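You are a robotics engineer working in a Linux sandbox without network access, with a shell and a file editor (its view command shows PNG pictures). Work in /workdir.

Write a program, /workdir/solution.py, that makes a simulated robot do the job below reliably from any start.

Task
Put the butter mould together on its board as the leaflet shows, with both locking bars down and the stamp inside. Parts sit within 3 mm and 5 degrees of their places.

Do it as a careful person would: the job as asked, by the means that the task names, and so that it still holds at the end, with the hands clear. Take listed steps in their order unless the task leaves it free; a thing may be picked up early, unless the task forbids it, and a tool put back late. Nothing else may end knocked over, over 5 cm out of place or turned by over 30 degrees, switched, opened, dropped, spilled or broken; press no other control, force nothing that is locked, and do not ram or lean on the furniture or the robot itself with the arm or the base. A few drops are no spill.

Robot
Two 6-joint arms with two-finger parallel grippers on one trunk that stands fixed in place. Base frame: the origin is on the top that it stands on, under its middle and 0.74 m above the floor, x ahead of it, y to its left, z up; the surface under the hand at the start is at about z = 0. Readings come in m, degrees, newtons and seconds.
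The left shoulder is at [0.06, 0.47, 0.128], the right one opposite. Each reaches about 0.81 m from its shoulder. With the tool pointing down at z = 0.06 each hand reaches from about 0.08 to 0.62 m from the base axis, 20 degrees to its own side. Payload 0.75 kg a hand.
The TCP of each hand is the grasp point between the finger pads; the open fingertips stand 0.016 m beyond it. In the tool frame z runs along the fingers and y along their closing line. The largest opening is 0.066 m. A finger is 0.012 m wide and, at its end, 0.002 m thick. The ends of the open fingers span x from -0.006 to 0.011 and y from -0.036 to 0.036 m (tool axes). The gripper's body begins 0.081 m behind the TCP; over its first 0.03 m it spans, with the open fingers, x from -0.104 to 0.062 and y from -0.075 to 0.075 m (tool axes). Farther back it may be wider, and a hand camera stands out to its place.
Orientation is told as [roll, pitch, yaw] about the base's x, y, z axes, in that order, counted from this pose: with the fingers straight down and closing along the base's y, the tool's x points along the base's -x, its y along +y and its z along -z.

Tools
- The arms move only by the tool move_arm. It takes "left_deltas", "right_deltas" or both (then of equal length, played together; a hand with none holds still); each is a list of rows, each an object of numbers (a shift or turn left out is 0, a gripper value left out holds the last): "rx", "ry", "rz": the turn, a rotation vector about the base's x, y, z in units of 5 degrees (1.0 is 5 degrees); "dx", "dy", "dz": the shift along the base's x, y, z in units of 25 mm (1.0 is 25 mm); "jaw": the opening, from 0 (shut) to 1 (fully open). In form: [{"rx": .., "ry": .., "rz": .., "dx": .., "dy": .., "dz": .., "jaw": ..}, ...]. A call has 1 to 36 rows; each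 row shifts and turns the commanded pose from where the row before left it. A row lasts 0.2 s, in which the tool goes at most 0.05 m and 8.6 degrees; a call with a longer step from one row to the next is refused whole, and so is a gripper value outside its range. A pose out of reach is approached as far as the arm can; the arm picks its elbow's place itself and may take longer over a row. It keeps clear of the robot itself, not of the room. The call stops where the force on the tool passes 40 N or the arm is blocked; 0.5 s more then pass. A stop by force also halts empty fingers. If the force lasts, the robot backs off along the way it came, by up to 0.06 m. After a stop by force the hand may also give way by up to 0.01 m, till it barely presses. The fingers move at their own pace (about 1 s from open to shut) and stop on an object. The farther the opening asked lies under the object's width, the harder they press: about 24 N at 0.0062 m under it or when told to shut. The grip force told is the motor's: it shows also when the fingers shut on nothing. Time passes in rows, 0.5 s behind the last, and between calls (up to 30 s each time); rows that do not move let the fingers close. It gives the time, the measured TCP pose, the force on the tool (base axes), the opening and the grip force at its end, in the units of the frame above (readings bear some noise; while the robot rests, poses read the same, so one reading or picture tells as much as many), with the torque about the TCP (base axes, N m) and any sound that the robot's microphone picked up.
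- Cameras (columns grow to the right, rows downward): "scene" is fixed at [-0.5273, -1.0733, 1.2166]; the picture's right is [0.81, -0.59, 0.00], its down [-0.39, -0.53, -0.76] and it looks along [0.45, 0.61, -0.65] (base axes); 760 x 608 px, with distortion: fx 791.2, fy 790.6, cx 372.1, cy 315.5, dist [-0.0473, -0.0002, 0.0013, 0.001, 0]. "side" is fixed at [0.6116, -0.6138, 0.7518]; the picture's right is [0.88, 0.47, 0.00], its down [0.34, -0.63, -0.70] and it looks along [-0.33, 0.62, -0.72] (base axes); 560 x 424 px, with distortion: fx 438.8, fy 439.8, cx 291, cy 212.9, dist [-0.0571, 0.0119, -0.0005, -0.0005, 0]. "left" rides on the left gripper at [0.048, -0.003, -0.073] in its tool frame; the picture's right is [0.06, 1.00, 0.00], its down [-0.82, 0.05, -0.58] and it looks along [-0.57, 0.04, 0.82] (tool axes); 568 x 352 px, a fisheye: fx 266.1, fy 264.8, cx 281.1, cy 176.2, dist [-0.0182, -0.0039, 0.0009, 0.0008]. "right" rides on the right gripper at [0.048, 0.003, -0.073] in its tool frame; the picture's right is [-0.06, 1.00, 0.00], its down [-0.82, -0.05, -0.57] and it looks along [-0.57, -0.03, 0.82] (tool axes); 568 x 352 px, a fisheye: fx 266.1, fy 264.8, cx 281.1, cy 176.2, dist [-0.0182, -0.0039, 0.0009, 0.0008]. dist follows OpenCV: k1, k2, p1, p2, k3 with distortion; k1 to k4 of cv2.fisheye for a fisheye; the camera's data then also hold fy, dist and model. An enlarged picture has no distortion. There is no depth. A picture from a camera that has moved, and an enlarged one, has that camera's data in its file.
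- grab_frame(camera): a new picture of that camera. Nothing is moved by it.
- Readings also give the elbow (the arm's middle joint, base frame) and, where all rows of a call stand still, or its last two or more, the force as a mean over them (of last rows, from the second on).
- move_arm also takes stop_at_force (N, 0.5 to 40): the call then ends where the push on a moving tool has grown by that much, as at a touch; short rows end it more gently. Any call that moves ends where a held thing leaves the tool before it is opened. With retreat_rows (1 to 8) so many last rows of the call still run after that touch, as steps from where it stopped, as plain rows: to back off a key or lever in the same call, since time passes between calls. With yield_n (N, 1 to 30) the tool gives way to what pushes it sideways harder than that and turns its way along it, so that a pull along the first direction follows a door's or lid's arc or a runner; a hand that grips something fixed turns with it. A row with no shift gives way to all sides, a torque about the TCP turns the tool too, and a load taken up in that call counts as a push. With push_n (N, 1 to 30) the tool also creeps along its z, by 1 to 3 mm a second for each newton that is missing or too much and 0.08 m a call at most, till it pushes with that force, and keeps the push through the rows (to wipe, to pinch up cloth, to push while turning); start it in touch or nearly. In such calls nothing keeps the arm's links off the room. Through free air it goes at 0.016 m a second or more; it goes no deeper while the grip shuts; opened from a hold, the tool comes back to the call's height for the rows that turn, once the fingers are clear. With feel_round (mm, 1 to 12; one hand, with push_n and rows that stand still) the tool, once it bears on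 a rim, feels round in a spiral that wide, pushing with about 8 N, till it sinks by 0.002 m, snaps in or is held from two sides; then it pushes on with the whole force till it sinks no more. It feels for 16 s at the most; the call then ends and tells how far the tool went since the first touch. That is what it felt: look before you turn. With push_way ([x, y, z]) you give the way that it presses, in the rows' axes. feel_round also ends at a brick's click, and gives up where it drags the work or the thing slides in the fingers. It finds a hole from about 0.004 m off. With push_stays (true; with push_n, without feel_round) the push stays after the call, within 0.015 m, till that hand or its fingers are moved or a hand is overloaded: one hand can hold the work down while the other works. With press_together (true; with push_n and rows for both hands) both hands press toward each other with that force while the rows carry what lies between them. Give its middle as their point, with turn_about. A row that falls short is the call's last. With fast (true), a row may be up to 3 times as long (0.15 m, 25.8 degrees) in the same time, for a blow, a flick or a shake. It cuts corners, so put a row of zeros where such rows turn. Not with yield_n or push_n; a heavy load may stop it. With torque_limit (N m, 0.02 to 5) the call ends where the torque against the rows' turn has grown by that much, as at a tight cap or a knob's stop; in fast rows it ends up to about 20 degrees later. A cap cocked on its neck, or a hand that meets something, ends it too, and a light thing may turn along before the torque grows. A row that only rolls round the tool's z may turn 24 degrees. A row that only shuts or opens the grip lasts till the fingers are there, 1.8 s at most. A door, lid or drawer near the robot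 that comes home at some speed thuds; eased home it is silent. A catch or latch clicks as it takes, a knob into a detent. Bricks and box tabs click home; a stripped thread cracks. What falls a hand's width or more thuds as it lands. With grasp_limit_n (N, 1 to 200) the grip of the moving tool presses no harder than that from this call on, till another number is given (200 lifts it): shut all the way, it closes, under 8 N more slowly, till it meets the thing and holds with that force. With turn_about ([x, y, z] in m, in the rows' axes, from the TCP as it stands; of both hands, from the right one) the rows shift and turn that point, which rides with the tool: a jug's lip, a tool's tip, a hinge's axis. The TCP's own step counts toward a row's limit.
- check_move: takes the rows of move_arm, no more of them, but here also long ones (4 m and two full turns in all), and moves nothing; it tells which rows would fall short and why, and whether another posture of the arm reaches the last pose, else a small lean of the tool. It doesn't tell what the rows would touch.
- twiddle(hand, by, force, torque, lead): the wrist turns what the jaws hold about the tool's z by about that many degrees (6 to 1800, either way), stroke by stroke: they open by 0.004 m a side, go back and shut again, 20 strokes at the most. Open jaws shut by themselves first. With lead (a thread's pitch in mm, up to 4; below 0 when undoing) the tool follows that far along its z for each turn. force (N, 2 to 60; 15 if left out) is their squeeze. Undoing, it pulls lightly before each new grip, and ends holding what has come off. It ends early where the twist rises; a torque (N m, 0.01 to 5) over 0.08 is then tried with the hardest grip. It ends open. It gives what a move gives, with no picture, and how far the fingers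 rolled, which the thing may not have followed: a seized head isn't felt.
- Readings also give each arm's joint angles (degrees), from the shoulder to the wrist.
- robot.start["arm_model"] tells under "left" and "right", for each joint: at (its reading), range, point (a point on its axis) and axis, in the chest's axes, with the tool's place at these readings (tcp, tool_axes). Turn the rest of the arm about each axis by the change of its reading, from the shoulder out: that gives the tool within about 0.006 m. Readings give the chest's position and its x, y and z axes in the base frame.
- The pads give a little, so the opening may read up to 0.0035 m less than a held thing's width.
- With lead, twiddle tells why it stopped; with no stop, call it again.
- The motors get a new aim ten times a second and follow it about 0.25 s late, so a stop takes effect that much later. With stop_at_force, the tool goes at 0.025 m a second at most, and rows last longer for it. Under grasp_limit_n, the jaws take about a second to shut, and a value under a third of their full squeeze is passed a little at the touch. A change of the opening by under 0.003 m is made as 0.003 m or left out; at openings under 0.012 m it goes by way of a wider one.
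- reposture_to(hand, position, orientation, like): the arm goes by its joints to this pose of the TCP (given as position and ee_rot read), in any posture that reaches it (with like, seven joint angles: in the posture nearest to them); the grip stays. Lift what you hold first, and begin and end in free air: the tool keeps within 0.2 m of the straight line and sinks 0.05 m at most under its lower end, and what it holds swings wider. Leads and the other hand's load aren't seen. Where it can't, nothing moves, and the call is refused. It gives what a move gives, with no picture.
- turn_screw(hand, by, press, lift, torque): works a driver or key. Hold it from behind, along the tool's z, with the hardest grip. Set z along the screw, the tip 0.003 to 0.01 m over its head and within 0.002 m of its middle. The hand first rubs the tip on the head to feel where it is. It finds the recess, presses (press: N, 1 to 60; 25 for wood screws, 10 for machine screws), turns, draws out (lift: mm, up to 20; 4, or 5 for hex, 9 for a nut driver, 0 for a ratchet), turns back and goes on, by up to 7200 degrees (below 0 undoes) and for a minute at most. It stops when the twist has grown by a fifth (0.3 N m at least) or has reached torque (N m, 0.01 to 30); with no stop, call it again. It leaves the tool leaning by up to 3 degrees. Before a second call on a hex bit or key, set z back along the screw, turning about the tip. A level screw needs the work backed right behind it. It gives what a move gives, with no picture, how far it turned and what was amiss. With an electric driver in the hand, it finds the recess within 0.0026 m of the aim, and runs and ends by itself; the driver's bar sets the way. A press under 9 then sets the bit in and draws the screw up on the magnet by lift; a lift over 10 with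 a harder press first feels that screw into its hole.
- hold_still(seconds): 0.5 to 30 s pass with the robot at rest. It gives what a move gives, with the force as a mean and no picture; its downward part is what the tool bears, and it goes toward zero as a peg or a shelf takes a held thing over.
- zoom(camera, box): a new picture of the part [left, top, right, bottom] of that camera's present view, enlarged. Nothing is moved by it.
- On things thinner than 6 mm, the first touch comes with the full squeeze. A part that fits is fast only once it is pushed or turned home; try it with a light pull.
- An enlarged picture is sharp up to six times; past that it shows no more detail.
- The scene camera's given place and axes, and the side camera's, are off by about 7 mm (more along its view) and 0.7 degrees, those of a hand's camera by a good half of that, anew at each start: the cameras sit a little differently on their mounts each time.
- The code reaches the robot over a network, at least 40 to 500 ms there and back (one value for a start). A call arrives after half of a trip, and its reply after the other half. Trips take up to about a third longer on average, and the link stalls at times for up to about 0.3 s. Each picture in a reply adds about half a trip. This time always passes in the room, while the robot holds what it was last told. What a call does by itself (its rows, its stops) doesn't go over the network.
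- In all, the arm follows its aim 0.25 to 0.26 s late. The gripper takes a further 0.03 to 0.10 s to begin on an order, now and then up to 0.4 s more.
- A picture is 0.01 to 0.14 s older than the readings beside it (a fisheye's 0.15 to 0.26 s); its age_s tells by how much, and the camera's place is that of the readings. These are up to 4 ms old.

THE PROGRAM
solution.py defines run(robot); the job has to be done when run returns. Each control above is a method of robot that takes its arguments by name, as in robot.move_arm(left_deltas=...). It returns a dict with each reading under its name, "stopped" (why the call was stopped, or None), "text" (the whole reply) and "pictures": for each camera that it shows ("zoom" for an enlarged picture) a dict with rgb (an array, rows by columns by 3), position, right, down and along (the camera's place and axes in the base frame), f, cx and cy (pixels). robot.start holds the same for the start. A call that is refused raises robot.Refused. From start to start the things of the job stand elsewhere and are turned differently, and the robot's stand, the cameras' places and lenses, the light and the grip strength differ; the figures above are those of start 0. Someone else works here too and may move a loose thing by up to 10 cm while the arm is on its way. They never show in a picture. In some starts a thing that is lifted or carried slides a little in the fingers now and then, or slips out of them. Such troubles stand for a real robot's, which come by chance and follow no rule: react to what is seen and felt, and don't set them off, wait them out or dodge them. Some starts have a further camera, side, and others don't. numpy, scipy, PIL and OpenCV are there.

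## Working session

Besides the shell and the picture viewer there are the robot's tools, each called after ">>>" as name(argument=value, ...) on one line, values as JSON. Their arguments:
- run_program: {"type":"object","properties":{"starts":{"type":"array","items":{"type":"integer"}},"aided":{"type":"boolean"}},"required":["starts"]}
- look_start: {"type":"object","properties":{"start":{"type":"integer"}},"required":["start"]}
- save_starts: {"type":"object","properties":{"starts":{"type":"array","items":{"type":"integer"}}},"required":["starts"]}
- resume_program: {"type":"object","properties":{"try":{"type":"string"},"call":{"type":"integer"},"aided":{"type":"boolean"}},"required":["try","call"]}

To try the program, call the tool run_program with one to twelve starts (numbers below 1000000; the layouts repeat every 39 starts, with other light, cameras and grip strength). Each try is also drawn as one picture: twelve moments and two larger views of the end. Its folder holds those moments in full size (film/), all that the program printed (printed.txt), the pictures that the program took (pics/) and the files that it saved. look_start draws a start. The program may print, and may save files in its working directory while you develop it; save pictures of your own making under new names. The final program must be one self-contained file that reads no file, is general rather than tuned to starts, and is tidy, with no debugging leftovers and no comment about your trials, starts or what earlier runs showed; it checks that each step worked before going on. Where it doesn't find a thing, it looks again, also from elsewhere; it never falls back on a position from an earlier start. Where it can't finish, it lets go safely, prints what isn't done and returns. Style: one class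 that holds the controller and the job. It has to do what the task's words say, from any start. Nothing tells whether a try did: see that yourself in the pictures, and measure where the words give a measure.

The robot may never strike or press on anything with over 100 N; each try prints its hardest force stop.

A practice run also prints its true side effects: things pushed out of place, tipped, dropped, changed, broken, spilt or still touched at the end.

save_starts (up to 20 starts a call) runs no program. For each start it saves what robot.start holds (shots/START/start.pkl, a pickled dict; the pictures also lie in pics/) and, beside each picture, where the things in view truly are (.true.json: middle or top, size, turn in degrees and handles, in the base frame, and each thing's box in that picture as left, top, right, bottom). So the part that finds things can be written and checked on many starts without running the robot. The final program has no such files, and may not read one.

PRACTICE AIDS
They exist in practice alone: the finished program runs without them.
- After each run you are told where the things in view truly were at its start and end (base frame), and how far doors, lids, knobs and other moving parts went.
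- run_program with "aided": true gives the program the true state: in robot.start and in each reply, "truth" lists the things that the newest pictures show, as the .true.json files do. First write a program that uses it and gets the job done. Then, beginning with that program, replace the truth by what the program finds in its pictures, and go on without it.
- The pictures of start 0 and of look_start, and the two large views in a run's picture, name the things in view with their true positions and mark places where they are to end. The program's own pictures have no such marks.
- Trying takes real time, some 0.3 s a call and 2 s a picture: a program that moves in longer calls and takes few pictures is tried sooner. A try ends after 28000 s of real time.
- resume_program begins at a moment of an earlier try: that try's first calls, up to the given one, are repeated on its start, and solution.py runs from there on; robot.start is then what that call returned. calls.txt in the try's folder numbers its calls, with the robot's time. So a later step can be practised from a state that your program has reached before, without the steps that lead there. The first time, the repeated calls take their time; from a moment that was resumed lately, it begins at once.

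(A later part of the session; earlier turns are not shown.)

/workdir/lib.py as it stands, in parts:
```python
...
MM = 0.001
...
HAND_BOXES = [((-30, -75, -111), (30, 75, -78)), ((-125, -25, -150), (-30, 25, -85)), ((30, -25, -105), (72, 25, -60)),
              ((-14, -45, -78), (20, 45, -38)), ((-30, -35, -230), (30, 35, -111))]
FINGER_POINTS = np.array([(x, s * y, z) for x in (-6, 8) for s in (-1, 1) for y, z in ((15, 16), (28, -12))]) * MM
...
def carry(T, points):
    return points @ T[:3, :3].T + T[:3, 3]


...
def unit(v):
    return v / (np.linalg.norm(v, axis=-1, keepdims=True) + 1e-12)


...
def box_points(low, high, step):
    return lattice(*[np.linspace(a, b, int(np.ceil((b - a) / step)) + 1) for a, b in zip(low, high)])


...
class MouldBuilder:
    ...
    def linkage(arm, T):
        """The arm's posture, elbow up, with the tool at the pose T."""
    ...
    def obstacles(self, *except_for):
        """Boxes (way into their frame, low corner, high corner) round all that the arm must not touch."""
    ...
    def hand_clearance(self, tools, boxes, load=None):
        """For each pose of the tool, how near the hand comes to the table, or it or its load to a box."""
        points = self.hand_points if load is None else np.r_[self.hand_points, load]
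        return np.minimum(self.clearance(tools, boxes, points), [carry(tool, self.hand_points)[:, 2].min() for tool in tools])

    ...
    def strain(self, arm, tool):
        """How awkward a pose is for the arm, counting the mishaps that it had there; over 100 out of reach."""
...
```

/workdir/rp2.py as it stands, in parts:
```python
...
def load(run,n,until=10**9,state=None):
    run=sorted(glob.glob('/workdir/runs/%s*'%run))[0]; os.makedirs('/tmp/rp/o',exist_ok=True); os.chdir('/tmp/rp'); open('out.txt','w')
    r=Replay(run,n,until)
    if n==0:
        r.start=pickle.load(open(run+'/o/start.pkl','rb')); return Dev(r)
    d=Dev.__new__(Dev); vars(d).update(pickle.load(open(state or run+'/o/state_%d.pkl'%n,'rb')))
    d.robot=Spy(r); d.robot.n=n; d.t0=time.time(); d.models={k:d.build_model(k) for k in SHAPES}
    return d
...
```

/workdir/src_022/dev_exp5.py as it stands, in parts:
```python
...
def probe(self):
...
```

```bash
cd /workdir && cat src/g_job.py src/h_act.py
```

```text
    # ---- Planning ----

    def holds(self, kind, T):
        """The ways to hold a part that rests at the pose T, with the turns in which it can then be set down.

        A part that lies flat is taken by its edges and stood on end. One that stands on end is
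        taken aslant by its faces and stood upright. Only an upright one is taken to its place.
        """
        _, thickness, height = self.models[kind].size
        frame, width, depth, behind = pose((0, 0, GRIP_HEIGHT[kind] * MM)), GRIP_WIDTH[kind] * MM, 60 * MM, 0
        turns, tilts, shifts, rests = (0, 180), (24, 32, 40, 48, 56), (0, -20, 20), [np.eye(4)]
        if T[2, 2] > 0.75:
            turns, tilts, depth = range(0, 360, 30 if kind == "stamp" else 180), (0, 8, 16, 24, 32), 46 * MM
            shifts = {"side": (0, -25, 25), "bar": (0, -10, 10)}.get(kind, (0,))
        elif kind == "stamp":
            turns, tilts, shifts = (90, 270), (56, 64, 72), (0,)
        elif tilt_of(T, 0) > 45 * DEG:
            up = np.sign(T[2, 1])
            frame = pose((0, up * (1.5 * MM - thickness / 2), height / 2), (-up * np.pi / 2, 0, 0))
            width, depth, behind, tilts = height, 30 * MM, 16 * MM, (18, 26, 34, 40)
            shifts = {"end": (-20, 20), "bar": (0, -10, 10)}.get(kind, (0,))
            rests = [self.grounded(kind, pose(turn=(0, sign * np.pi / 2, 0))) for sign in (-1, 1)]
        holds = [Record(T=frame @ upright(shift * MM, 0, 0, turn * DEG) @ pose(turn=(0, tilt * DEG, 0)) @ raised(DOWN, behind),
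                        cost=2 * bool(shift), width=width, depth=depth, rests=rests, seats=T[2, 2] > 0.75)
                 for turn in turns for tilt in {*tilts, *np.negative(tilts)} for shift in shifts]
        boxes = [(np.eye(4), *box) for box in self.models[kind].hull]
        room = self.clearance([hold.T for hold in holds], boxes, self.hand_points[self.hand_points[:, 2] < -59 * MM])
        return [hold for hold, free in zip(holds, room)
                if free > 4 * MM and max(carry(rest @ hold.T, self.hand_points)[:, 2].min() for rest in rests) > 6 * MM]

    def stance(self, arm, tools, boxes, load=None):
        """The cost of working at the first of the poses, coming from the others. The camera had best see the table."""
        cost = (off_down(tools[0]) / (17 * DEG)) ** 2 + (max(off_down(tools[0] @ arm.mount) - 60 * DEG, 0) / (12 * DEG)) ** 2
        strain = max(self.strain(arm, tool) for tool in tools)
        return np.inf if strain >= 100 else cost + strain + self.crowding(self.hand_clearance(tools, boxes, load).min())

    def pick_options(self, part, T):
        """The ways (cost, arm, hold) to take a part that rests at the pose T."""
        boxes, options = self.obstacles(part), []
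        for hold, arm in itertools.product(self.holds(part.kind, T), self.arms):
            tools = [T @ hold.T, withdrawn(T, hold.T, 0.04 if hold.seats else hold.depth + APPROACH)]
            options.append((hold.cost + self.stance(arm, tools, boxes, FINGER_POINTS), arm, hold))
        return sorted((option for option in options if option[0] < 60), key=lambda option: option[0])

    def best_move(self, part, options, goals, lift):
        """The cheapest (cost, arm, hold, goal) that brings the part from one of the options to one of the goals."""
        best, boxes = (np.inf, None, None, None), self.obstacles(part)
        for (cost, arm, hold), goal in itertools.product(options, goals):
            if cost < best[0]:
                total = cost + self.stance(arm, [goal @ hold.T, withdrawn(goal, hold.T, lift)], boxes)
                best = min(best, (total, arm, hold, goal), key=lambda option: option[0])
        return best

    @staticmethod
    def seats(kind):
        """The poses on the board in which a part fills one of its places: only a side has one way round."""
        return [upright(x * MM, y * MM, z * MM, (turn + more) * DEG) for x, y, z, turn in PLACES[kind]
                for more in (0, 180)[:1 + (kind != "side")]]

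    def seated(self, kind):
        return [part for part in self.parts if part.kind == kind and part.seat is not None]

    def own_seat(self, part):
        return min(self.seats(part.kind), key=lambda seat: np.abs(seat - part.seat).sum())

    def free_seats(self, kind):
        return [seat for seat in self.seats(kind)
                if all(np.linalg.norm((seat - part.seat)[:3, 3]) > 0.01 for part in self.seated(kind))]

    def wedged(self):
        return [side for side in self.seated("side") if tilt_of(side.seat) > JAMMED / 2]

    def relay(self, part, options, goals, lift):
        """A move that sets the part down on a free spot, from where one of the arms gets it on toward a goal."""
        hold, on_table = options[0][2], cv2.erode(self.table, np.ones((31, 31)), borderValue=0)
        cells = lattice(MAP_X, MAP_Y)[on_table.ravel() > 0]
        far = np.max([np.linalg.norm(cells - arm.shoulder[:2], axis=1) for arm in self.arms], axis=0)
        chosen = self.random.choice(np.flatnonzero(far < 0.8), 1500)
        spots = [upright(*cells[k], 0, self.random.uniform(0, 2 * np.pi)) @ hold.rests[k % len(hold.rests)] for k in chosen]
        room = self.clearance(spots, self.obstacles(part), self.models[part.kind].body)
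        cramped = np.maximum(0.06 - room, 0) + np.maximum((0.14 if hold.seats else 0.22) - np.hypot(*cells[chosen].T), 0)
        order = np.argsort(np.maximum(far[chosen], 0.52 if hold.seats else 0.7) + 2 * cramped)
        best = (np.inf, None, None, None)
        for index in order[room[order] > 0.02][:150]:
            first = self.best_move(part, options, [spots[index]], 0.04)
            total = first[0] + self.crowding(room[index] / 2)
            if total < best[0]:
                onward = self.pick_options(part, spots[index]) or [(np.inf, None, None)]
                total += self.best_move(part, onward, goals, lift)[0] if spots[index][2, 2] > 0.5 else onward[0][0]
                best = min(best, (total, *first[1:]), key=lambda option: option[0])
            if best[0] < 1.5:
                break
        return best

    def plan(self, kind):
        """The next move for a part of this kind: (part, arm, hold, goal, seat). A relay has no seat."""
        goals, lift = [self.board.T @ seat for seat in self.free_seats(kind)], ENTRIES[kind][0][0] * MM + 0.01
        loose = [(arm.held, [(0, arm, Record(**{**vars(arm.hold), "T": inv(arm.grip)}))]) for arm in self.arms if arm.held] or [
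            (part, self.pick_options(part, part.T)) for part in self.parts if part.kind == kind and part.seat is None]
        moves = [(self.best_move(part, [option for option in options if option[2].seats], goals, lift), part, options)
                 for part, options in loose if options]
        for (cost, arm, hold, goal), part, options in sorted(moves, key=lambda move: move[0][0]):
            if cost > 6:
                other = self.relay(part, options, goals, lift)
                if other[0] + 5 < cost:
                    return (part, *other[1:], None)
            if arm:
                return part, arm, hold, goal, inv(self.board.T) @ goal
        raise RuntimeError(f"no arm can bring the {kind} to its place")

    # ---- Taking and setting ----

    def confirm(self, arm, part, zooms):
        """Looks at a part from the hand, and makes sure that it is where it was thought to be."""
        edges = self.look(arm, part.T[:3, 3], zooms)
        if self.support(edges, part) < 0.6:
            if part is not arm.held:
                self.forget(part)
            raise LookupError(f"the {part.kind} is not where it was")
        return edges

    def check_way_round(self, part, edges):
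        """Makes sure that the part's grooves and notches are on the sides on which they were thought to be."""
        middle, others = pose((0, 0, self.models[part.kind].size[2] / 2)), without(self.parts, [part])
        fits = [(self.support(edges, part) + 0.03, part)]
        for axis in np.eye(3):
            turned = Record(kind=part.kind, T=part.T @ middle @ pose(turn=axis * np.pi) @ inv(middle))
            seen = [self.visible_edges(e.view, turned, others + [turned]) for e in edges if e.part is part]
            if turned.T[2, 2] > -0.7:
                fits.append((self.support([self.match_edges(e, 2.5) for e in seen if len(e.point)], turned), turned))
        best = max(fits, key=lambda fit: fit[0])[1]
        if best is not part:
            part.T = best.T
            raise LookupError(f"the {part.kind} is the other way round")

    def pick(self, arm, part, hold):
        self.travel(arm, withdrawn(part.T, hold.T, hold.depth + APPROACH), hold.width + 30 * MM)
        self.confirm(arm, part, (WIDE,))
        self.settle(arm, withdrawn(part.T, hold.T, hold.depth), spread((3, 3, 5), 1.5), hold.width + 15 * MM)
        edges = self.confirm(arm, part, (NEAR,))
        if part.kind in ("side", "bar"):
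            self.check_way_round(part, edges)
        if not hold.seats:
            self.settle(arm, withdrawn(part.T, hold.T, hold.depth - 6 * MM), spread((1, 1, 3), 1))
            self.confirm(arm, part, (NEAR, WIDE))
        arrived = self.settle(arm, part.T @ hold.T, spread((1.2, 1.2, 2), 1))
        if arrived:
            self.set_fingers(arm, 0)
        if not arrived or abs(arm.opening - hold.width + 1 * MM) > 3 * MM:
            arm.mishaps.append(arm.tool)
            raise LookupError(f"the fingers missed the {part.kind}")
        arm.held, arm.hold, arm.grip, arm.taken_from = part, hold, inv(arm.tool) @ part.T, part.T
        self.follow(arm, [raised(arm.tool, 0.04)])
        self.confirm(arm, part, (NEAR, WIDE))

    def unload(self, arm):
        """Takes back the push with which the hand bears on something."""
        self.send(arm, [np.r_[0, 0, np.clip(arm.force[2] / STIFFNESS, 0, 12 * MM), 0, 0, 0]])

    def release(self, arm, seat):
        """Takes the load off the part, opens the fingers a little and draws them off it."""
        self.unload(arm)
        part, arm.held = arm.held, None
        part.seat, part.T = seat, self.squared(part.kind, part.T) if seat is None else part.T
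        self.set_fingers(arm, arm.hold.width + (10 if part.kind == "bar" and seat is not None else 18) * MM)
        self.follow(arm, [withdrawn(part.T, inv(part.T) @ arm.tool, distance) for distance in (0.015, 0.05)])

    def true_seat(self, part, seat):
        """The seat's pose, moved with the grooves and notches of the sides as these really stand."""
        sides = self.seated("side")
        if part.kind == "side":
            return self.board.T @ seat
        nominal = np.array([[seat[0, 3], side.seat[1, 3], 70 * MM] for side in sides])
        actual = np.array([carry(inv(self.board.T) @ side.T @ inv(side.seat), point) for side, point in zip(sides, nominal)])
        shift, line = (actual - nominal).mean(0), actual[1] - actual[0]
        return self.board.T @ pose(seat[:3, 3] + shift * [1, 1, 0], (0, 0, -line[0] / line[1])) @ pose(-seat[:3, 3]) @ seat

    def steer(self, arm, goal, sink, gain, turns=(1, 1, 1)):
        """One step that sinks the held part and corrects its place and its turn toward the goal."""
        T = arm.held.T
        miss = twist(T, goal)
        turn = gap(T, goal)[3:]
        turn = T[:3, :3] @ (np.sign(turn) * np.clip(0.8 * (np.abs(turn) - 0.25 * DEG), 0, 2.5 * DEG) * turns)
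        shift = np.r_[np.clip(gain * miss[:2], -4 * MM, 4 * MM), -sink]
        self.nudge(arm, np.r_[shift + np.cross(turn, arm.tool[:3, 3] - T[:3, 3]), turn])

    def work_in(self, arm, seat, lead):
        """Lowers the held part along its entry, feeling sideways where it rests on a rim. Gives whether it got home."""
        part, stuck, baseline = arm.held, 0, []
        for height, shift, tilt in ENTRIES[part.kind]:
            level = 0
            for _ in range(24):
                frame = self.true_seat(part, seat) @ lead
                goal = frame @ pose((shift * MM, 0, height * MM), (0, tilt * DEG, 0)) @ inv(lead)
                miss = carry(inv(frame), part.T[:3, 3]) - [shift * MM, 0, height * MM]
                load = arm.force[2] - np.median(baseline or [arm.force[2]])
                self.trace(part, frame, lead, height, load, stuck)
                if load < 3:
                    stuck, level = 0, level + (miss[2] < 0.9 * MM)
                    if height and miss[2] < 0.9 * MM and (abs(miss[0]) < 0.8 * MM or level > 3):
                        break
                    sink = np.clip(miss[2] - 4 * MM, 2 * MM, 6 * MM) if height == 0 or miss[2] > 2 * MM else max(miss[2], 0)
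                    self.steer(arm, goal, sink, 0.6)
                    if len(baseline) < 3:
                        baseline.append(arm.force[2])
                elif height == 0 and miss[2] < 1.5 * MM:
                    return True
                elif stuck < len(SEARCH):
                    if stuck % 4 == 0:
                        self.look(arm, goal[:3, 3], (NEAR,))
                    goal = frame @ pose((0, SEARCH[stuck] * MM, 0)) @ inv(frame) @ goal
                    self.steer(arm, goal, np.clip((4.5 - load) / STIFFNESS, 0, 1 * MM), 1.0, (1, 0, 1))
                    stuck += 1
                else:
                    return False
            else:
                return False
        return False

    def trace(self, *a):
        pass

    def insert(self, arm, seat):
        """Sets the held part into its place and lets go of it. Gives whether that worked."""
        part = arm.held
        height, shift, tilt = ENTRIES[part.kind][0]
        lead = upright(0, 0, 0, 90 * DEG if part.kind == "stamp" else 0)
        if (inv(arm.grip) @ arm.mount)[:3, 3] @ lead[:3, 0] < 0:
            lead = lead @ upright(0, 0, 0, np.pi)

        def above(extra):
            start = lead @ pose((shift * MM, 0, height * MM + extra), (0, tilt * DEG, 0)) @ inv(lead)
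            return self.true_seat(part, seat) @ start @ inv(arm.grip)

        self.travel(arm, above(0.03))
        self.confirm(arm, self.board, (NEAR, WIDE))
        for _ in range(5):
            self.settle(arm, above(0.011), spread((2, 2, 4), 1))
            self.look(arm, (self.board.T @ seat)[:3, 3], (NEAR, WIDE), fixed=True)
            if self.wedged():
                break
            if self.work_in(arm, seat, lead):
                self.steer(arm, part.T, 2.5 * MM, 0)
                self.look(arm, part.T[:3, 3], (NEAR, WIDE))
                body = self.models[part.kind].body
                if (carry(inv(self.board.T @ seat) @ part.T, body) - body)[:, 2].max() < 3 * MM:
                    self.release(arm, seat)
                    return True
            self.unload(arm)
            self.follow(arm, [raised(arm.tool, above(0.011)[2, 3] - arm.tool[2, 3])], pace=8 * MM)
        return False

    def set_down(self, arm, goal):
        """Sets the held part on the table, square to it."""
        self.travel(arm, raised(goal, 0.035) @ inv(arm.grip))
        for height in (0.018, 0.01):
            self.look(arm, arm.held.T[:3, 3], (NEAR, WIDE), fixed=True)
            self.settle(arm, raised(goal, height) @ inv(arm.grip), spread((5, 5, 4), 0.8))
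        baseline = arm.force[2]
        for _ in range(14):
            self.steer(arm, goal, 2.5 * MM, 0)
            if arm.force[2] - baseline > (3.5 if arm.held.T[2, 3] - goal[2, 3] < 3 * MM else 8):
                break
        self.release(arm, None)

    def straighten(self, side):
        """Closes the fingers loosely round a side that has wedged aslant, so that it stands up again."""
        seat = self.own_seat(side)
        options = self.pick_options(side, self.board.T @ seat)
        if not options:
            raise RuntimeError("no arm can straighten a side")
        _, arm, hold = options[0]
        self.park(*without(self.arms, [arm]))
        self.travel(arm, withdrawn(self.board.T @ seat, hold.T, hold.depth + APPROACH), hold.width + 30 * MM)
        for depth in (hold.depth, 0):
            self.confirm(arm, self.board, (NEAR, WIDE))
            self.settle(arm, withdrawn(self.board.T @ seat, hold.T, depth), spread((1.2, 1.2, 3), 1))
        for play in (1, 18):
            self.set_fingers(arm, hold.width + play * MM)
        self.follow(arm, [raised(arm.tool, 0.05)])
        self.confirm(arm, self.board, (NEAR, WIDE))
        if side in self.wedged():
            arm.mishaps.append(self.board.T @ seat @ hold.T)
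            raise LookupError("a side still stands aslant")

    def move_part(self, kind):
        part, arm, hold, goal, seat = self.plan(kind)
        self.park(*without(self.arms, [arm]))
        if arm.held is None:
            self.pick(arm, part, hold)
        if seat is None:
            self.set_down(arm, goal)
        elif not self.insert(arm, seat):
            arm.mishaps.append(goal @ hold.T)
            self.set_down(arm, self.squared(kind, arm.taken_from))
            raise LookupError(f"the {kind} did not go into its place")
        self.confirm(arm, part, (NEAR, WIDE))

    # ---- The job ----

    def draw_back(self):
        """Lifts the hands straight up and clear of the parts; an empty hand first lets go of what it may touch."""
        for arm in self.arms:
            if arm.tool[2, 3] < 0.15:
                if arm.held is None and arm.opening < 35 * MM:
                    self.set_fingers(arm, max(arm.opening + 10 * MM, 26 * MM))
                self.follow(arm, [raised(arm.tool, 0.17 - arm.tool[2, 3])], pace=10 * MM)

    def left_to_do(self):
        return [kind for kind in PLACES for part in self.parts + self.lost
                if part.kind == kind and (part.seat is None or part in self.lost)]

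    def assemble(self):
        for _ in range(SETBACKS):
            try:
                self.draw_back()
                self.survey()
                while self.left_to_do():
                    if self.wedged() and not any(arm.held for arm in self.arms):
                        self.straighten(self.wedged()[0])
                    else:
                        self.move_part(self.left_to_do()[0])
                return
            except LookupError as setback:
                print(f"Looking again: {setback}.")
        raise RuntimeError("too many setbacks")

    def put_away(self, arm):
        """Puts back what the hand still holds and takes the arm out of the way."""
        for _ in range(3):
            try:
                self.draw_back()
                if arm.held:
                    self.set_down(arm, self.squared(arm.held.kind, arm.taken_from))
                return self.park(arm)
            except (LookupError, self.robot.Refused) as trouble:
                print(f"While clearing away: {trouble}.")

    def job(self):
        try:
            for arm in self.arms:
                self.find_mount(arm)
            self.assemble()
            print("The mould is put together.")
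        except (RuntimeError, self.robot.Refused) as trouble:
            print(f"Giving up: {trouble}. Not in place: {', '.join(self.left_to_do())}.")
        for arm in self.arms:
            self.put_away(arm)
```

```bash
cd /workdir && cat src/dev.py build.py && tail -30 solution.py
```

```text
import time, pickle, os, traceback, sys, builtins
if __name__!='lib':
    import types; sys.modules['lib']=types.ModuleType('lib'); sys.modules['lib'].Record=Record; Record.__module__='lib'
KIND={'mould board':'board','grooved mould side':'side','mould end':'end','notched locking bar':'bar','butter stamp':'stamp'}
def fmt(g): return '[%6.2f %6.2f %6.2f |%6.2f %6.2f %6.2f]'%(*(g[:3]/MM),*(g[3:]/DEG))
def true_things(start):
    import json,glob
    th={}
    for f in glob.glob(f'/workdir/shots/{start%39}/pics/*.true.json'):
        for t in json.load(open(f))['things']: th[(t['name'],tuple(t['centre']))]=t
    return list(th.values())
def true_parts(things):
    return [Record(kind=KIND[t['name']],seat=None,T=upright(*t['centre'][:2],0,(t['yaw']+(90 if KIND[t['name']] in('end','bar') else 0))*DEG)) for t in things if t['name'] in KIND]
def true_leaflet(things):
    for t in things:
        if 'leaflet' in t['name']: return upright(*t['centre'][:2],0,(t['yaw']+90)*DEG)@pose((-.0965,0,0))
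def overlay(view,edges):
    im=(255*np.clip(view.rgb[:,:,::-1]/255,0,1)**.7).astype('u1'); s=1.5
    im=cv2.resize(im,None,fx=s,fy=s,interpolation=cv2.INTER_CUBIC)
    for e in edges:
        if e.view is view:
            for uv,o,f,fr in zip(e.uv,e.miss,e.found,e.free):
                c=(0,0,255) if not f else (0,255,255) if abs(o)>1 else (255,255,0) if fr else (0,255,0)
                cv2.circle(im,tuple(np.round(((uv+.5)*s-.5)*8).astype(int)),7,c,-1,cv2.LINE_AA,3)
    return im
class Spy:
    def __init__(s,robot): s.r=robot; s.start=robot.start; s.n=0; s.Refused=robot.Refused; s.last=robot.start; s.wall=0
    def __getattr__(s,k):
        def f(**a):
            s.n+=1; t=time.time(); r=getattr(s.r,k)(**a); s.wall+=time.time()-t
            if 't' in r and 'left_position' in r: s.last=r
            if __name__!='lib':
                with open('o/rec.pkl','ab') as file: pickle.dump((s.n,k,a,{**r,'pictures':{c:{x:y for x,y in p.items() if x!='rgb'} for c,p in r.get('pictures',{}).items()}}),file)
            m=re.search(r'[^\n]*\(row \d+:[^\n]*',r.get('text',''))
            if m and 'stretched' not in m[0]: open('out.txt','a').write('%4d      SHORT %s %d rows: %s\n'%(s.n,k,len(list(a.values())[0]),re.sub(r'(, \d+){3,}',' ..',m[0])[:200]))
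            return r
        return f
class Dev(MouldBuilder):
    def __init__(self,robot):
        self.t0=time.time(); self.nlook=0; os.makedirs('o',exist_ok=True)
        super().__init__(Spy(robot))
        if __name__!='lib': pickle.dump(robot.start,open('o/start.pkl','wb'))
    def P(self,*a):
        open('out.txt','a').write('%4d %4.0f '%(self.robot.n,time.time()-self.t0)+' '.join(('%.3f'%x if isinstance(x,float) else str(x)) for x in a)+'\n')
    def cheat(self):
        th=true_things(int(os.getcwd().split('start')[-1].split('_')[0]))
        self.parts=true_parts(th); self.board=[p for p in self.parts if p.kind=='board'][0]; self.leaflet=true_leaflet(th); self.lost=[]
    def look(self,arm,centre,*a,**k):
        before=arm.tool; grip=arm.grip; state=pickle.dumps((self.parts,self.board,self.arms,self.fixed)) if KEEP else None
        edges=super().look(arm,centre,*a,**k)
        views=list({id(e.view):e.view for e in edges}.values()); parts=list({id(e.part):e.part for e in edges}.values())
        self.P('  look',arm.name[0],len(views),'d',fmt(twist(before,arm.tool)),'grip '+fmt(gap(grip,arm.grip)) if arm.held else '',' '.join('%s%s%.2f'%(p.kind[:2],'*' if p is arm.held else '',self.support(edges,p)) for p in parts))
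        if views:
            ims=[overlay(v,edges) for v in views]; h=max(i.shape[0] for i in ims)
            cv2.imwrite('o/%04d.jpg'%self.robot.n,np.hstack([np.pad(i,((0,h-i.shape[0]),(0,0),(0,0))) for i in ims]),[1,88])
        if KEEP: open('o/%04d.pkl'%self.robot.n,'wb').write(state)
        return edges
    def send(self,arm,moves,opening=None):
        before=arm.read
        try: super().send(arm,moves,opening)
        except LookupError as e: self.P('  STOPPED',e,self.robot.last['stopped']); raise
        with open('sends.txt','a') as f:
            print(self.robot.n,arm.name[0],len(moves),*np.round(self.joint_moves(arm,twist(before,arm.read))/DEG,2),*np.round(arm.read[:3,3]*1000,1),*arm.force,arm.opening,file=f)
    def trace(self,part,frame,lead,height,load,stuck):
        self.P('   step',part.kind,'to',height,fmt(gap(frame,part.T@lead)),'load %.1f'%load,'stuck %d'%stuck if stuck else '')
    def plan(self,kind):
        pickle.dump({k:v for k,v in vars(self).items() if k not in ('robot','t0','models') and not callable(v)},open('o/state_%d.pkl'%self.robot.n,'wb'))
        r=super().plan(kind); part,arm,hold,goal,seat=r; grip=hold.T
        self.P('PLAN',kind,arm.name,'lean %.0f>%.0f'%(tilt_of(part.T@grip)/DEG,tilt_of(goal@grip)/DEG),'up',np.round(part.T[2,:3],2),np.round(grip[:3,3]*1000),'from',np.round(part.T[:2,3],3),'to',np.round(goal[:3,3],3),'RELAY' if seat is None else '')
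        return r
    def work_in(self,arm,seat,lead):
        n=self.robot.n; r=super().work_in(arm,seat,lead); self.P('WORK',arm.held.kind,r,'calls',self.robot.n-n); return r
    def release(self,arm,seat):
        p=arm.held
        if seat is not None: self.P('RELEASE',fmt(gap(self.board.T@seat,p.T)),arm.force,'board',np.round(self.board.T[:2,3]*1000,1))
        else: self.P('SETDOWN',np.round(p.T[2,:3],3),'low %.1f'%(carry(p.T,self.models[p.kind].body)[:,2].min()/MM),arm.force)
        super().release(arm,seat)
    def scan(self):
        views=super().scan()
        self.P('SCAN',''.join(v.eye.name[0] if v.eye.name!='side' else 'x' for v in views),'lost',[p.kind for p in self.lost],' '.join('%s(%.0f,%.0f,%.0f%s)'%(p.kind[:2],*p.T[:2,3]/MM,yaw_of(p.T)/DEG,'' if p.T[2,2]>.999 else ' up%s'%np.round(p.T[2,:3],2)) for p in self.parts if p.seat is None))
        edges=[self.match_edges(e,2.5) for e in self.edges_of(views,self.parts)]
        ims=[cv2.resize(overlay(v,edges),(700,620),interpolation=cv2.INTER_AREA) for v in views]
        while len(ims)%3: ims.append(ims[0]*0)
        cv2.imwrite('o/%04d.jpg'%self.robot.n,np.vstack([np.hstack(ims[k:k+3]) for k in range(0,len(ims),3)]),[1,88])
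        return views
    def find_lean(self,side,views):
        a=tilt_of(side.seat); super().find_lean(side,views)
        if abs(a-tilt_of(side.seat))>.01: self.P('LEAN',tilt_of(side.seat)/DEG,fmt(gap(self.board.T@self.own_seat(side),side.T)))
    def straighten(self,side):
        self.P('STRAIGHTEN'); super().straighten(side)
    def forget(self,part):
        self.P('FORGET',part.kind,np.round(part.T[:3,3],3)); super().forget(part)
#EXP
KEEP=False
RESUME=None
SETBACKS=8
VERBOSE=False
def run(robot):
    if RESUME:
        d=Dev.__new__(Dev); vars(d).update(pickle.load(open('/workdir/runs/%s/o/state_%d.pkl'%RESUME,'rb'))); os.makedirs('o',exist_ok=True)
        d.robot=Spy(robot); d.robot.n=RESUME[1]; d.t0=time.time(); d.models={k:d.build_model(k) for k in SHAPES}; d.find_mount=lambda arm:None
        first=[1]; survey=d.survey; back=d.draw_back
        d.draw_back=lambda:None if first else back()
        d.survey=lambda:first.pop() if first else survey()
    else: d=Dev(robot)
    def say(*a,**k):
        if 'file' not in k: d.P('SAY',*a)
        builtins.print(*a,**k)
    globals()['print']=say
    try:
        if CHEAT: d.cheat()
        d.job()
    except Exception:
        d.P(traceback.format_exc()); print(traceback.format_exc()[-600:])
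    d.P('END sim',d.robot.last['t'],'robot wall',d.robot.wall)
import sys,glob,os
os.chdir('/workdir/src')
core=''.join(open(f).read() for f in sorted(glob.glob('[a-h]_*.py')))
a=sys.argv[1:]
if a and a[0]=='final':
    out=core+'\ndef run(robot):\n    MouldBuilder(robot).job()\n'
else:
    exp=[x for x in a if x.endswith('.py')]
    out=core+open('dev.py').read().replace('#EXP',open(exp[0]).read() if exp else '')+'CHEAT=%s\n'%('cheat' in a)+''.join(x+'\n' for x in a if '=' in x)
compile(out,'solution.py','exec')
open('/workdir/'+('lib.py' if 'lib' in a else 'solution.py'),'w').write(out)
        reads=[arm.read]+tools
        try: r=self.robot.r.check_move(**{arm.name+'_deltas':self.rows_for(map(twist,reads,reads[1:]))})
        except self.robot.Refused as e: continue
        out.append((arm.name,T,r['text']))
    pickle.dump((out,self.robot.start['arm_model'],[a.shoulder for a in self.arms]),open('probe.pkl','wb'))
Dev.job=job

KEEP=False
RESUME=None
SETBACKS=8
VERBOSE=False
def run(robot):
    if RESUME:
        d=Dev.__new__(Dev); vars(d).update(pickle.load(open('/workdir/runs/%s/o/state_%d.pkl'%RESUME,'rb'))); os.makedirs('o',exist_ok=True)
        d.robot=Spy(robot); d.robot.n=RESUME[1]; d.t0=time.time(); d.models={k:d.build_model(k) for k in SHAPES}; d.find_mount=lambda arm:None
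        first=[1]; survey=d.survey; back=d.draw_back
        d.draw_back=lambda:None if first else back()
        d.survey=lambda:first.pop() if first else survey()
    else: d=Dev(robot)
    def say(*a,**k):
        if 'file' not in k: d.P('SAY',*a)
        builtins.print(*a,**k)
    globals()['print']=say
    try:
        if CHEAT: d.cheat()
        d.job()
    except Exception:
        d.P(traceback.format_exc()); print(traceback.format_exc()[-600:])
    d.P('END sim',d.robot.last['t'],'robot wall',d.robot.wall)
CHEAT=False
```

>>> run_program(starts=[154])

```text
start 154: the program ran to its end; ended at 95 s after 1500 calls; force stops 0; side effects: none; picture: runs/029_start154/film.png
truly, at the start (base frame, m): mould board middle [0.216, 0.058, 0.011], turned -7.0 degrees; grooved mould side middle [0.067, 0.305, 0.03], turned -164.0 degrees; mould end middle [0.276, -0.129, 0.026], turned -95.0 degrees; notched locking bar middle [0.458, 0.154, 0.014], turned 163.0 degrees; grooved mould side middle [0.339, 0.364, 0.03], turned 94.0 degrees; mould end middle [0.158, -0.094, 0.026], turned -95.0 degrees; notched locking bar middle [0.375, -0.209, 0.014], turned -138.0 degrees; butter stamp middle [0.519, 0.325, 0.042], turned 177.0 degrees; mould leaflet middle [0.63, -0.022, 0.133], turned -91.0 degrees
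truly, at the end (base frame, m): mould board middle [0.216, 0.058, 0.011], turned -7.0 degrees; grooved mould side middle [0.067, 0.305, 0.03], turned -164.0 degrees; mould end middle [0.276, -0.129, 0.026], turned -95.0 degrees; notched locking bar middle [0.458, 0.154, 0.014], turned 163.0 degrees; grooved mould side middle [0.339, 0.364, 0.03], turned 94.0 degrees; mould end middle [0.158, -0.094, 0.026], turned -95.0 degrees; notched locking bar middle [0.375, -0.209, 0.014], turned -138.0 degrees; butter stamp middle [0.519, 0.325, 0.042], turned 177.0 degrees; mould leaflet middle [0.63, -0.022, 0.133], turned -91.0 degrees
```

```bash
cd /workdir && python3 build.py "SETBACKS=14" && python3 build.py lib && cat > pr1.py <<'E'
import pickle,re,collections,numpy as np
from lib import *
out,model,sh=pickle.load(open('runs/029_start154/probe.pkl','rb'))
print(len(out),sh)
c=collections.Counter(re.sub(r'[\d.]+','N',t)[:230] for _,_,t in out)
for k,v in c.most_common(25): print(v,k)
print(model['left'])
E
python3 pr1.py
```

```text
1500 [array([0.0602, 0.4701, 0.1279]), array([ 0.0602, -0.4699,  0.1279])]
1257 every row is in reach
23 left hand would fall short: row N (row N: the arm would meet the robot's body; short by N m and N degrees; no clear posture reaches the last pose from here)
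19 right hand would fall short: row N (row N: the arm would meet the robot's body; short by N m and N degrees; another posture of the arm reaches the last pose)
18 right hand would fall short: row N (row N: the arm would meet the robot's body; short by N m and N degrees; no clear posture reaches the last pose from here)
18 right hand would fall short: row N, N (row N: joint N at its end (N is at the shoulder); short by N m and N degrees; another posture of the arm reaches the last pose)
17 right hand would fall short: row N (row N: joint N at its end (N is at the shoulder); short by N m and N degrees; another posture of the arm reaches the last pose)
16 left hand would fall short: row N, N (row N: joint N at its end (N is at the shoulder); short by N m and N degrees; another posture of the arm reaches the last pose)
13 left hand would fall short: row N (row N: the arm would meet the robot's body; short by N m and N degrees; another posture of the arm reaches the last pose)
12 right hand would fall short: row N, N, N (row N: the arm would meet the robot's body; short by N m and N degrees; another posture of the arm reaches the last pose)
11 left hand would fall short: row N (row N: joint N at its end (N is at the shoulder); short by N m and N degrees; another posture of the arm reaches the last pose)
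9 left hand would fall short: row N (row N: the arm would meet the robot's body; short by N m and N degrees; no clear posture reaches the last pose from here; it does with the tool turned by [-N, N, N] degrees about the base axes)
9 right hand would fall short: row N (row N: the arm would meet the robot's body; short by N m and N degrees; no clear posture reaches the last pose from here; it does with the tool turned by [-N, N, N] degrees about the base axes)
8 left hand would fall short: row N (row N: the arm would meet the robot's body; short by N m and N degrees; no clear posture reaches the last pose from here; it does with the tool turned by [N, N, N] degrees about the base axes)
7 right hand would fall short: row N (row N: the arm would meet the robot's body; short by N m and N degrees; no clear posture reaches the last pose from here; it does with the tool turned by [-N, -N, N] degrees about the base axes)
6 left hand would fall short: row N (row N: the arm would meet the robot's body; short by N m and N degrees; no clear posture reaches the last pose from here; it does with the tool turned by [-N, N, -N] degrees about the base axes)
6 left hand would fall short: row N (row N: the arm would meet the robot's body; short by N m and N degrees; no clear posture reaches the last pose from here; it does with the tool turned by [N, -N, -N] degrees about the base axes)
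6 right hand would fall short: row N, N, N, N (row N: the arm would meet the robot's body; short by N m and N degrees; another posture of the arm reaches the last pose)
5 left hand would fall short: row N (row N: the arm would meet the robot's body; short by N m and N degrees; no clear posture reaches the last pose from here; it does with the tool turned by [-N, -N, N] degrees about the base axes)
4 left hand would fall short: row N (row N: the arm would meet the robot's body; short by N m and N degrees; no clear posture reaches the last pose from here; it does with the tool turned by [N, -N, N] degrees about the base axes)
4 left hand would fall short: row N, N, N (row N: joint N at its end (N is at the shoulder); short by N m and N degrees; another posture of the arm reaches the last pose)
4 left hand would fall short: row N (row N: the arm would meet the robot's body; short by N m and N degrees; no clear posture reaches the last pose from here; it does with the tool turned by [N, N, -N] degrees about the base axes)
3 left hand would fall short: row N, N, N, N (row N: the arm would meet the robot's body; short by N m and N degrees; another posture of the arm reaches the last pose)
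2 left hand would fall short: row N, N, N (row N: the arm would meet the robot's body; short by N m and N degrees; no clear posture reaches the last pose from here)
2 right hand would fall short: row N, N, N (row N: joint N at its end (N is at the shoulder); short by N m and N degrees; another posture of the arm reaches the last pose)
2 right hand would fall short: row N (row N: the arm would meet the robot's body; short by N m and N degrees; no clear posture reaches the last pose from here; it does with the tool turned by [-N, -N, -N] degrees about the base axes
{'at': [51.08, 11.64, 0.0, 77.58, 0.04, 91.97, 50.64], 'range': [[-175.0, 175.0], [-104.0, 70.0], [0.0, 0.0], [2.0, 178.0], [-175.0, 175.0], [-105.0, 126.0], [-175.0, 175.0]], 'point': [[0.06, 0.47, -0.048], [0.06, 0.47, 0.0], [0.06, 0.47, 0.0], [0.1347, 0.3775, 0.2819], [0.2603, 0.222, 0.2846], [0.3231, 0.1442, 0.286], [0.3217, 0.1458, 0.1812]], 'axis': [[0.0, 0.0, -1.0], [0.778, 0.6283, 0.0], [0.0, 0.0, 0.0], [0.778, 0.6283, 0.0], [-0.6282, 0.7779, -0.0137], [0.778, 0.6283, -0.0007], [0.0136, -0.0156, 0.9998]], 'slides': [False, False, False, False, False, False, False], 'tcp': [0.3205, 0.1473, 0.0863], 'tool_axes': [[-0.9999, 0.0068, 0.0129], [0.007, 0.9999, 0.0155], [-0.0128, 0.0156, -0.9998]]}
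```

```bash
cd /workdir && cat > pr2.py <<'E'
import pickle,re,collections,numpy as np
from lib import *
import matplotlib; matplotlib.use('Agg'); import matplotlib.pyplot as plt
out,model,sh=pickle.load(open('runs/029_start154/probe.pkl','rb'))
class R: start=pickle.load(open('runs/029_start154/o/start.pkl','rb')); Refused=Exception
b=MouldBuilder(R); boxes=b.obstacles()
rows=[]
for k,(n,T,t) in enumerate(out):
    arm=b.arms[n=='right']; sg=np.sign(arm.shoulder[1])
    m=re.search(r'fall short: row ([\d, ]+) \(row (\d+): ([^;]*); short by ([\d.]+) m and ([\d.]+)',t)
    why='ok' if not m else ('body' if 'body' in m[3] else 'joint'+m[3].split()[1] if 'joint' in m[3] else m[3])
    if m and m[2]!='6': why+='_early'
    link=b.linkage(arm,T); c=b.hand_clearance([T],boxes)[0]
    mast=k%6>=4
    rows.append((mast,why,c,link.span,np.hypot(*(link.wrist-arm.shoulder)[:2]),np.hypot(*(T[:3,3]-arm.shoulder)[:2]),link.wrist[2],b.strain(arm,T),np.degrees(link.bend),T,arm,float(m[4]) if m else 0))
print(collections.Counter((r[0],r[1]) for r in rows))
pickle.dump(rows,open('pr.pkl','wb'))
fig,ax=plt.subplots(2,3,figsize=(18,11))
for i,mast in enumerate((False,True)):
  for why in sorted({r[1] for r in rows},key=lambda w:w!='ok'):
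    s=[r for r in rows if r[0]==mast and r[1]==why]
    if not s: continue
    ax[i,0].scatter([r[2] for r in s],[r[4] for r in s],s=12,label=why)
    ax[i,1].scatter([r[4] for r in s],[r[6] for r in s],s=12)
    ax[i,2].scatter([r[2] for r in s],[min(r[7],20) for r in s],s=12)
  ax[i,0].legend(); ax[i,0].set_xlabel('clear'); ax[i,0].set_ylabel('wrist radial'); ax[i,1].set_xlabel('wrist radial'); ax[i,1].set_ylabel('wrist z'); ax[i,2].set_ylabel('strain')
plt.savefig('m.png',dpi=80,bbox_inches='tight')
E
python3 pr2.py
```

```text
Traceback (most recent call last):
  File "/workdir/pr2.py", line 3, in <module>
    import matplotlib; matplotlib.use('Agg'); import matplotlib.pyplot as plt
    ^^^^^^^^^^^^^^^^^
ModuleNotFoundError: No module named 'matplotlib'
```

```bash
cd /workdir && sed -i '/^import matplotlib/d; /^fig,ax/,$d' pr2.py && cat >> pr2.py <<'E'
for mast in (False,True):
    print('mast',mast)
    for lo in np.arange(-0.01,0.07,0.01):
        print('%.2f'%lo,dict(collections.Counter(r[1] for r in rows if r[0]==mast and lo<=r[2]<lo+.01 and r[7]<100)))
for r in sorted([r for r in rows if not r[0] and r[1]=='body' and r[2]>0.012],key=lambda r:-r[2])[:40]:
    print(np.round(r[2:9],3),np.round(r[9][:3,3]-r[10].shoulder*[1,1,0],3),r[11])
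print()
for r in sorted([r for r in rows if not r[0] and r[1].startswith('joint')],key=lambda r:-r[4])[:10]:
    print(r[1],np.round(r[2:9],3),np.round(r[9][:3,3]-r[10].shoulder*[1,1,0],3),r[11])
E
python3 pr2.py
```

```text
Counter({(False, 'ok'): 822, (True, 'ok'): 435, (False, 'body'): 88, (False, 'joint5_early'): 50, (True, 'body'): 46, (False, 'body_early'): 26, (False, 'joint6_early'): 11, (True, 'joint6_early'): 6, (True, 'joint6'): 5, (True, 'body_early'): 4, (False, 'joint6'): 3, (True, 'joint5_early'): 3, (True, "the arm can't take that pose from this posture"): 1})
mast False
-0.01 {'joint5_early': 4, 'body': 23, 'body_early': 3, 'ok': 61, 'joint6_early': 1, 'joint6': 1}
0.00 {'body': 29, 'ok': 99, 'joint5_early': 3, 'body_early': 5, 'joint6_early': 4, 'joint6': 1}
0.01 {'ok': 105, 'body': 22, 'joint5_early': 3, 'body_early': 3, 'joint6_early': 2}
0.02 {'ok': 107, 'body': 5, 'joint5_early': 10, 'joint6_early': 3, 'body_early': 7}
0.03 {'ok': 105, 'body': 4, 'joint5_early': 6, 'body_early': 3, 'joint6_early': 1}
0.04 {'ok': 108, 'joint5_early': 10, 'body_early': 3}
0.05 {'joint5_early': 7, 'ok': 102, 'body_early': 1, 'body': 2}
0.06 {'ok': 106, 'joint5_early': 7, 'body_early': 1}
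mast True
-0.01 {'body': 15, 'ok': 53, 'joint6': 1}
0.00 {'ok': 55, 'body': 10, 'joint6': 1, 'joint5_early': 1}
0.01 {'ok': 53, 'joint6_early': 1, 'body': 3, 'body_early': 2, 'joint5_early': 1}
0.02 {'ok': 59, 'body': 1, "the arm can't take that pose from this posture": 1, 'joint6_early': 1}
0.03 {'ok': 65, 'body': 3, 'joint6_early': 1}
0.04 {'ok': 52, 'body_early': 1, 'joint6_early': 1}
0.05 {'ok': 43, 'joint6': 1, 'joint5_early': 1}
0.06 {'ok': 43, 'joint6': 1, 'joint6_early': 1, 'body_early': 1}
[5.6000e-02 2.7700e-01 2.6100e-01 1.4500e-01 2.2300e-01 2.6000e-02
 8.2694e+01] [-0.001  0.145  0.063] 0.008
[5.2000e-02 2.7700e-01 2.6600e-01 1.4500e-01 2.0600e-01 8.0000e-03
 8.0167e+01] [-0.019  0.144  0.048] 0.011
[3.2000e-02 2.5000e-01 2.3700e-01 1.3200e-01 2.0700e-01 9.8900e-01
 8.0639e+01] [ 0.044 -0.124  0.058] 0.009
[3.2000e-02 2.5600e-01 2.2800e-01 1.2300e-01 2.4400e-01 3.8100e-01
 8.4491e+01] [0.029 0.12  0.08 ] 0.012
[3.1000e-02 2.6800e-01 2.4100e-01 1.2300e-01 2.4600e-01 0.0000e+00
 8.9966e+01] [-0.024 -0.12   0.092] 0.005
[3.1000e-02 2.7000e-01 2.5400e-01 1.3800e-01 2.1800e-01 4.0000e-03
 8.5046e+01] [ 0.128 -0.052  0.07 ] 0.019
[2.8000e-02 2.6000e-01 2.3700e-01 1.2600e-01 2.3400e-01 0.0000e+00
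 8.2851e+01] [0.121 0.035 0.07 ] 0.013
[2.8000e-02 2.5200e-01 2.3900e-01 1.0900e-01 2.0600e-01 6.2000e-02
 8.2265e+01] [-0.023 -0.106  0.055] 0.026
[2.700e-02 2.380e-01 2.190e-01 1.500e-01 2.200e-01 1.000e-03 8.089e+01] [0.146 0.035 0.075] 0.006
[2.5000e-02 2.4400e-01 2.3500e-01 1.3700e-01 1.9600e-01 6.4700e-01
 7.8152e+01] [0.137 0.006 0.05 ] 0.016
[2.5000e-02 2.0600e-01 1.7800e-01 1.6500e-01 2.3000e-01 9.1000e-02
 5.1908e+01] [ 0.163 -0.028  0.031] 0.007
[2.0000e-02 2.7600e-01 2.5700e-01 1.3800e-01 2.2800e-01 0.0000e+00
 8.8757e+01] [ 0.127 -0.054  0.083] 0.008
[1.8000e-02 2.1800e-01 1.8700e-01 1.5700e-01 2.4000e-01 4.6600e-01
 6.4651e+01] [-0.084 -0.132  0.054] 0.01
[1.8000e-02 2.3400e-01 2.1500e-01 1.1100e-01 2.2100e-01 1.9000e-02
 7.6258e+01] [-0.015 -0.11   0.051] 0.043
[1.7000e-02 1.9200e-01 1.6900e-01 1.5900e-01 2.1900e-01 2.0000e-03
 4.8714e+01] [0.15  0.054 0.021] 0.015
[1.7000e-02 2.6800e-01 2.5400e-01 1.2200e-01 2.1400e-01 1.0000e-03
 9.4637e+01] [ 0.106 -0.06   0.094] 0.013
[1.7000e-02 1.9600e-01 1.7100e-01 1.7100e-01 2.2300e-01 0.0000e+00
 4.6347e+01] [ 0.097 -0.14   0.023] 0.008
[1.600e-02 1.920e-01 1.620e-01 1.620e-01 2.300e-01 4.000e-03 4.897e+01] [0.158 0.036 0.03 ] 0.014
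[1.50000e-02 1.51000e-01 1.38000e-01 2.03000e-01 1.89000e-01 1.37904e+02
 4.68540e+01] [ 0.196 -0.054  0.035] 0.008
[1.5000e-02 2.4900e-01 2.3000e-01 1.0300e-01 2.2300e-01 2.6200e-01
 8.9117e+01] [ 0.083 -0.061  0.081] 0.006
[1.400e-02 2.160e-01 1.750e-01 1.500e-01 2.540e-01 2.000e-03 7.239e+01] [0.139 0.055 0.078] 0.009
[1.4000e-02 1.9300e-01 1.5000e-01 1.7800e-01 2.4800e-01 2.0000e-03
 4.8358e+01] [-0.123 -0.129  0.052] 0.009
[1.3000e-02 2.4900e-01 2.1400e-01 1.1700e-01 2.5500e-01 3.9800e-01
 8.4149e+01] [0.089 0.077 0.084] 0.007
[1.2000e-02 2.4300e-01 2.0500e-01 1.2100e-01 2.5900e-01 7.0000e-03
 8.2226e+01] [-0.051 -0.11   0.084] 0.009
[1.2000e-02 2.4300e-01 2.3400e-01 9.0000e-02 1.9000e-01 2.6600e-01
 8.9131e+01] [-0.05   0.075  0.07 ] 0.019
[1.2000e-02 2.5800e-01 2.4300e-01 1.1500e-01 2.1500e-01 2.3000e-02
 8.6022e+01] [0.082 0.081 0.069] 0.004

joint5_early [2.00000e-03 4.30000e-01 4.17000e-01 2.57000e-01 2.34000e-01 3.65900e+00
 1.15779e+02] [-0.127  0.224  0.13 ] 0.064
joint5_early [6.80000e-02 4.08000e-01 4.00000e-01 2.45000e-01 2.04000e-01 1.32000e-01
 1.04849e+02] [ 0.236 -0.064  0.084] 0.024
joint5_early [2.00000e-02 4.15000e-01 3.98000e-01 2.52000e-01 2.43000e-01 6.55000e-01
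 1.09302e+02] [-0.039 -0.249  0.122] 0.004
joint5_early [4.90000e-02 4.08000e-01 3.98000e-01 2.36000e-01 2.19000e-01 0.00000e+00
 1.08775e+02] [0.112 0.208 0.102] 0.009
joint5_early [1.2000e-02 3.9700e-01 3.9600e-01 2.3500e-01 1.4700e-01 2.1000e-02
 9.6721e+01] [0.189 0.14  0.028] 0.074
joint5_early [4.3000e-02 3.9200e-01 3.8800e-01 2.2000e-01 1.8000e-01 2.0000e-03
 1.0597e+02] [0.218 0.029 0.077] 0.032
joint5_early [4.70000e-02 3.96000e-01 3.87000e-01 2.28000e-01 2.15000e-01 1.00000e-03
 1.10049e+02] [0.184 0.134 0.112] 0.058
joint5_early [5.80000e-02 4.11000e-01 3.80000e-01 2.28000e-01 2.84000e-01 1.50000e-02
 1.14598e+02] [ 0.027 -0.226  0.157] 0.016
joint5_early [1.6000e-02 3.8600e-01 3.7900e-01 2.3800e-01 2.0200e-01 5.7700e-01
 9.4945e+01] [-0.03   0.236  0.061] 0.014
joint5_early [2.60000e-02 3.82000e-01 3.74000e-01 2.15000e-01 2.06000e-01 2.60000e-02
 1.03645e+02] [-0.048  0.21   0.088] 0.043
```

```bash
cd /workdir && cat > pr3.py <<'E'
import pickle,numpy as np
from lib import *
np.set_printoptions(suppress=True,linewidth=200)
rows=pickle.load(open('pr.pkl','rb'))
class R: start=pickle.load(open('runs/029_start154/o/start.pkl','rb')); Refused=Exception
b=MouldBuilder(R)
def seg(P,a,c):
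    t=np.clip((P-a)@(c-a)/((c-a)@(c-a)),0,1); return np.linalg.norm(P-a-t[:,None]*(c-a),axis=1)
S=[r for r in rows if not r[0] and r[1] in('ok','body') and r[7]<100]
y=np.array([r[1]=='body' for r in S])
F=[];names=[]
groups=[box_points(*bx,15)*MM for bx in HAND_BOXES]+[FINGER_POINTS]
for r in S:
    T,arm=r[9],r[10]; l=b.linkage(arm,T); f=[]
    for g in groups:
        P=carry(T,g); f+=[seg(P,arm.shoulder*[1,1,0],arm.shoulder).min(),seg(P,arm.shoulder,l.elbow).min()]
    F.append(f)
F=np.array(F)
for k in np.argsort([-r[2] for r in S]):
    if y[k] and S[k][2]>0.012: print(round(S[k][2]*1000),np.round(F[k]*1000).astype(int),S[k][11], 'roll',round(np.degrees(b.linkage(S[k][10],S[k][9]).roll)))
print('ok minima',np.round(F[~y].min(0)*1000),np.round(np.percentile(F[~y],1,axis=0)*1000))
E
python3 pr3.py
```

```text
56 [132 118 184 178 154 153 127 127 182 169 122 134] 0.008 roll -87
52 [131 120 193 191 147 142 128 130 180 165 122 140] 0.011 roll -54
32 [112 109 121  88 162 168 111 115 152 143 111 126] 0.009 roll 160
32 [111  98 138 121 152 152 103 103 157 142 102 109] 0.012 roll -136
31 [138 129 186 185 111  95 115 114 169 153 101 110] 0.005 roll 12
31 [126 116 186 186 129 118 118 119 171 155 116 127] 0.019 roll -30
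28 [136 132 189 189 101  94 119 120 163 152 105 124] 0.013 roll -15
28 [107  95 144 141 139 139  98  99 157 146  86 105] 0.026 roll -99
27 [103 103 175 175 105 100 110 113 143 137 124 132] 0.006 roll -7
25 [101  98 135 118 153 161 109 114 150 141 115 130] 0.016 roll 149
25 [ 90  91 138 139 158 160 121 124 133 133 137 161] 0.007 roll 107
20 [157 151 206 206 117 106 137 138 182 169 118 131] 0.008 roll 10
18 [ 86  86 126 124 157 159 114 118 132 130 130 143] 0.01 roll -141
18 [ 90  84 144 144 118 119  90  92 141 135  90 106] 0.043 roll 71
17 [ 88  90 166 168 107 107 113 119 118 118 133 163] 0.015 roll -40
17 [147 126 194 187 110  92 125 120 175 149 106 113] 0.013 roll 47
17 [102 102 179 179 107 107 126 129 125 125 146 173] 0.008 roll 45
16 [ 82  82 157 157 122 122 113 115 119 119 134 159] 0.014 roll -65
15 [106  85 136 125 130 130  88  87 152 135  81  89] 0.006 roll -128
14 [ 84  84 160 160  97  96 103 104 124 121 122 129] 0.009 roll -17
14 [ 91  91 169 169 110 110 120 120 120 120 150 165] 0.009 roll -41
13 [104  93 129 112 146 146  96  96 149 136  96 101] 0.007 roll -137
12 [ 97  88 155 155 112 108  91  91 145 133  99 102] 0.009 roll 44
12 [101  80 130 120 120 123  81  81 146 129  68  83] 0.019 roll 128
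12 [113  95 160 159 129 125 100 100 161 145  93 104] 0.004 roll 57
ok minima [64. 61. 55. 39. 47. 37. 55. 55. 90. 87. 56. 56.] [ 75.  72.  74.  64.  65.  61.  72.  71. 113. 110.  68.  68.]
```

```bash
cd /workdir && cat > pr4.py <<'E'
import pickle,numpy as np
from lib import *
np.set_printoptions(suppress=True,linewidth=200)
rows=pickle.load(open('pr.pkl','rb'))
class R: start=pickle.load(open('runs/029_start154/o/start.pkl','rb')); Refused=Exception
b=MouldBuilder(R)
def seg(P,a,c):
    t=np.clip((P-a)@(c-a)/((c-a)@(c-a)),0,1); return np.linalg.norm(P-a-t[:,None]*(c-a),axis=1)
S=[r for r in rows if not r[0] and r[1] in('ok','body') and r[7]<100]
im=np.full((900,1800,3),255,'u1')
for r in sorted(S,key=lambda r:r[1]=='body'):
    T,arm=r[9],r[10]; l=b.linkage(arm,T); sg=np.sign(arm.shoulder[1])
    col=(0,0,255) if r[1]=='body' else (170,210,170)
    f=lambda p:(int(450+1500*(p[0]-arm.shoulder[0])),int(450-1500*sg*(p[1]-arm.shoulder[1])))
    rad=unit((l.wrist-arm.shoulder)*[1,1,0])
    g=lambda p:(int(1100+1500*((p-arm.shoulder)@rad)),int(800-1500*p[2]))
    for h in (f,g):
        cv2.line(im,h(T[:3,3]),h(T[:3,3]-.08*T[:3,2]),col,1,cv2.LINE_AA); cv2.circle(im,h(T[:3,3]),3,col,-1)
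cv2.circle(im,(450,450),5,0,-1); cv2.circle(im,(450,450),150,0,1); cv2.line(im,(1100,800),(1100,608),0,2); cv2.line(im,(1100,800),(1250,800),0,2)
cv2.imwrite('m.png',im)
E
python3 pr4.py
```

```text
(no output)
```

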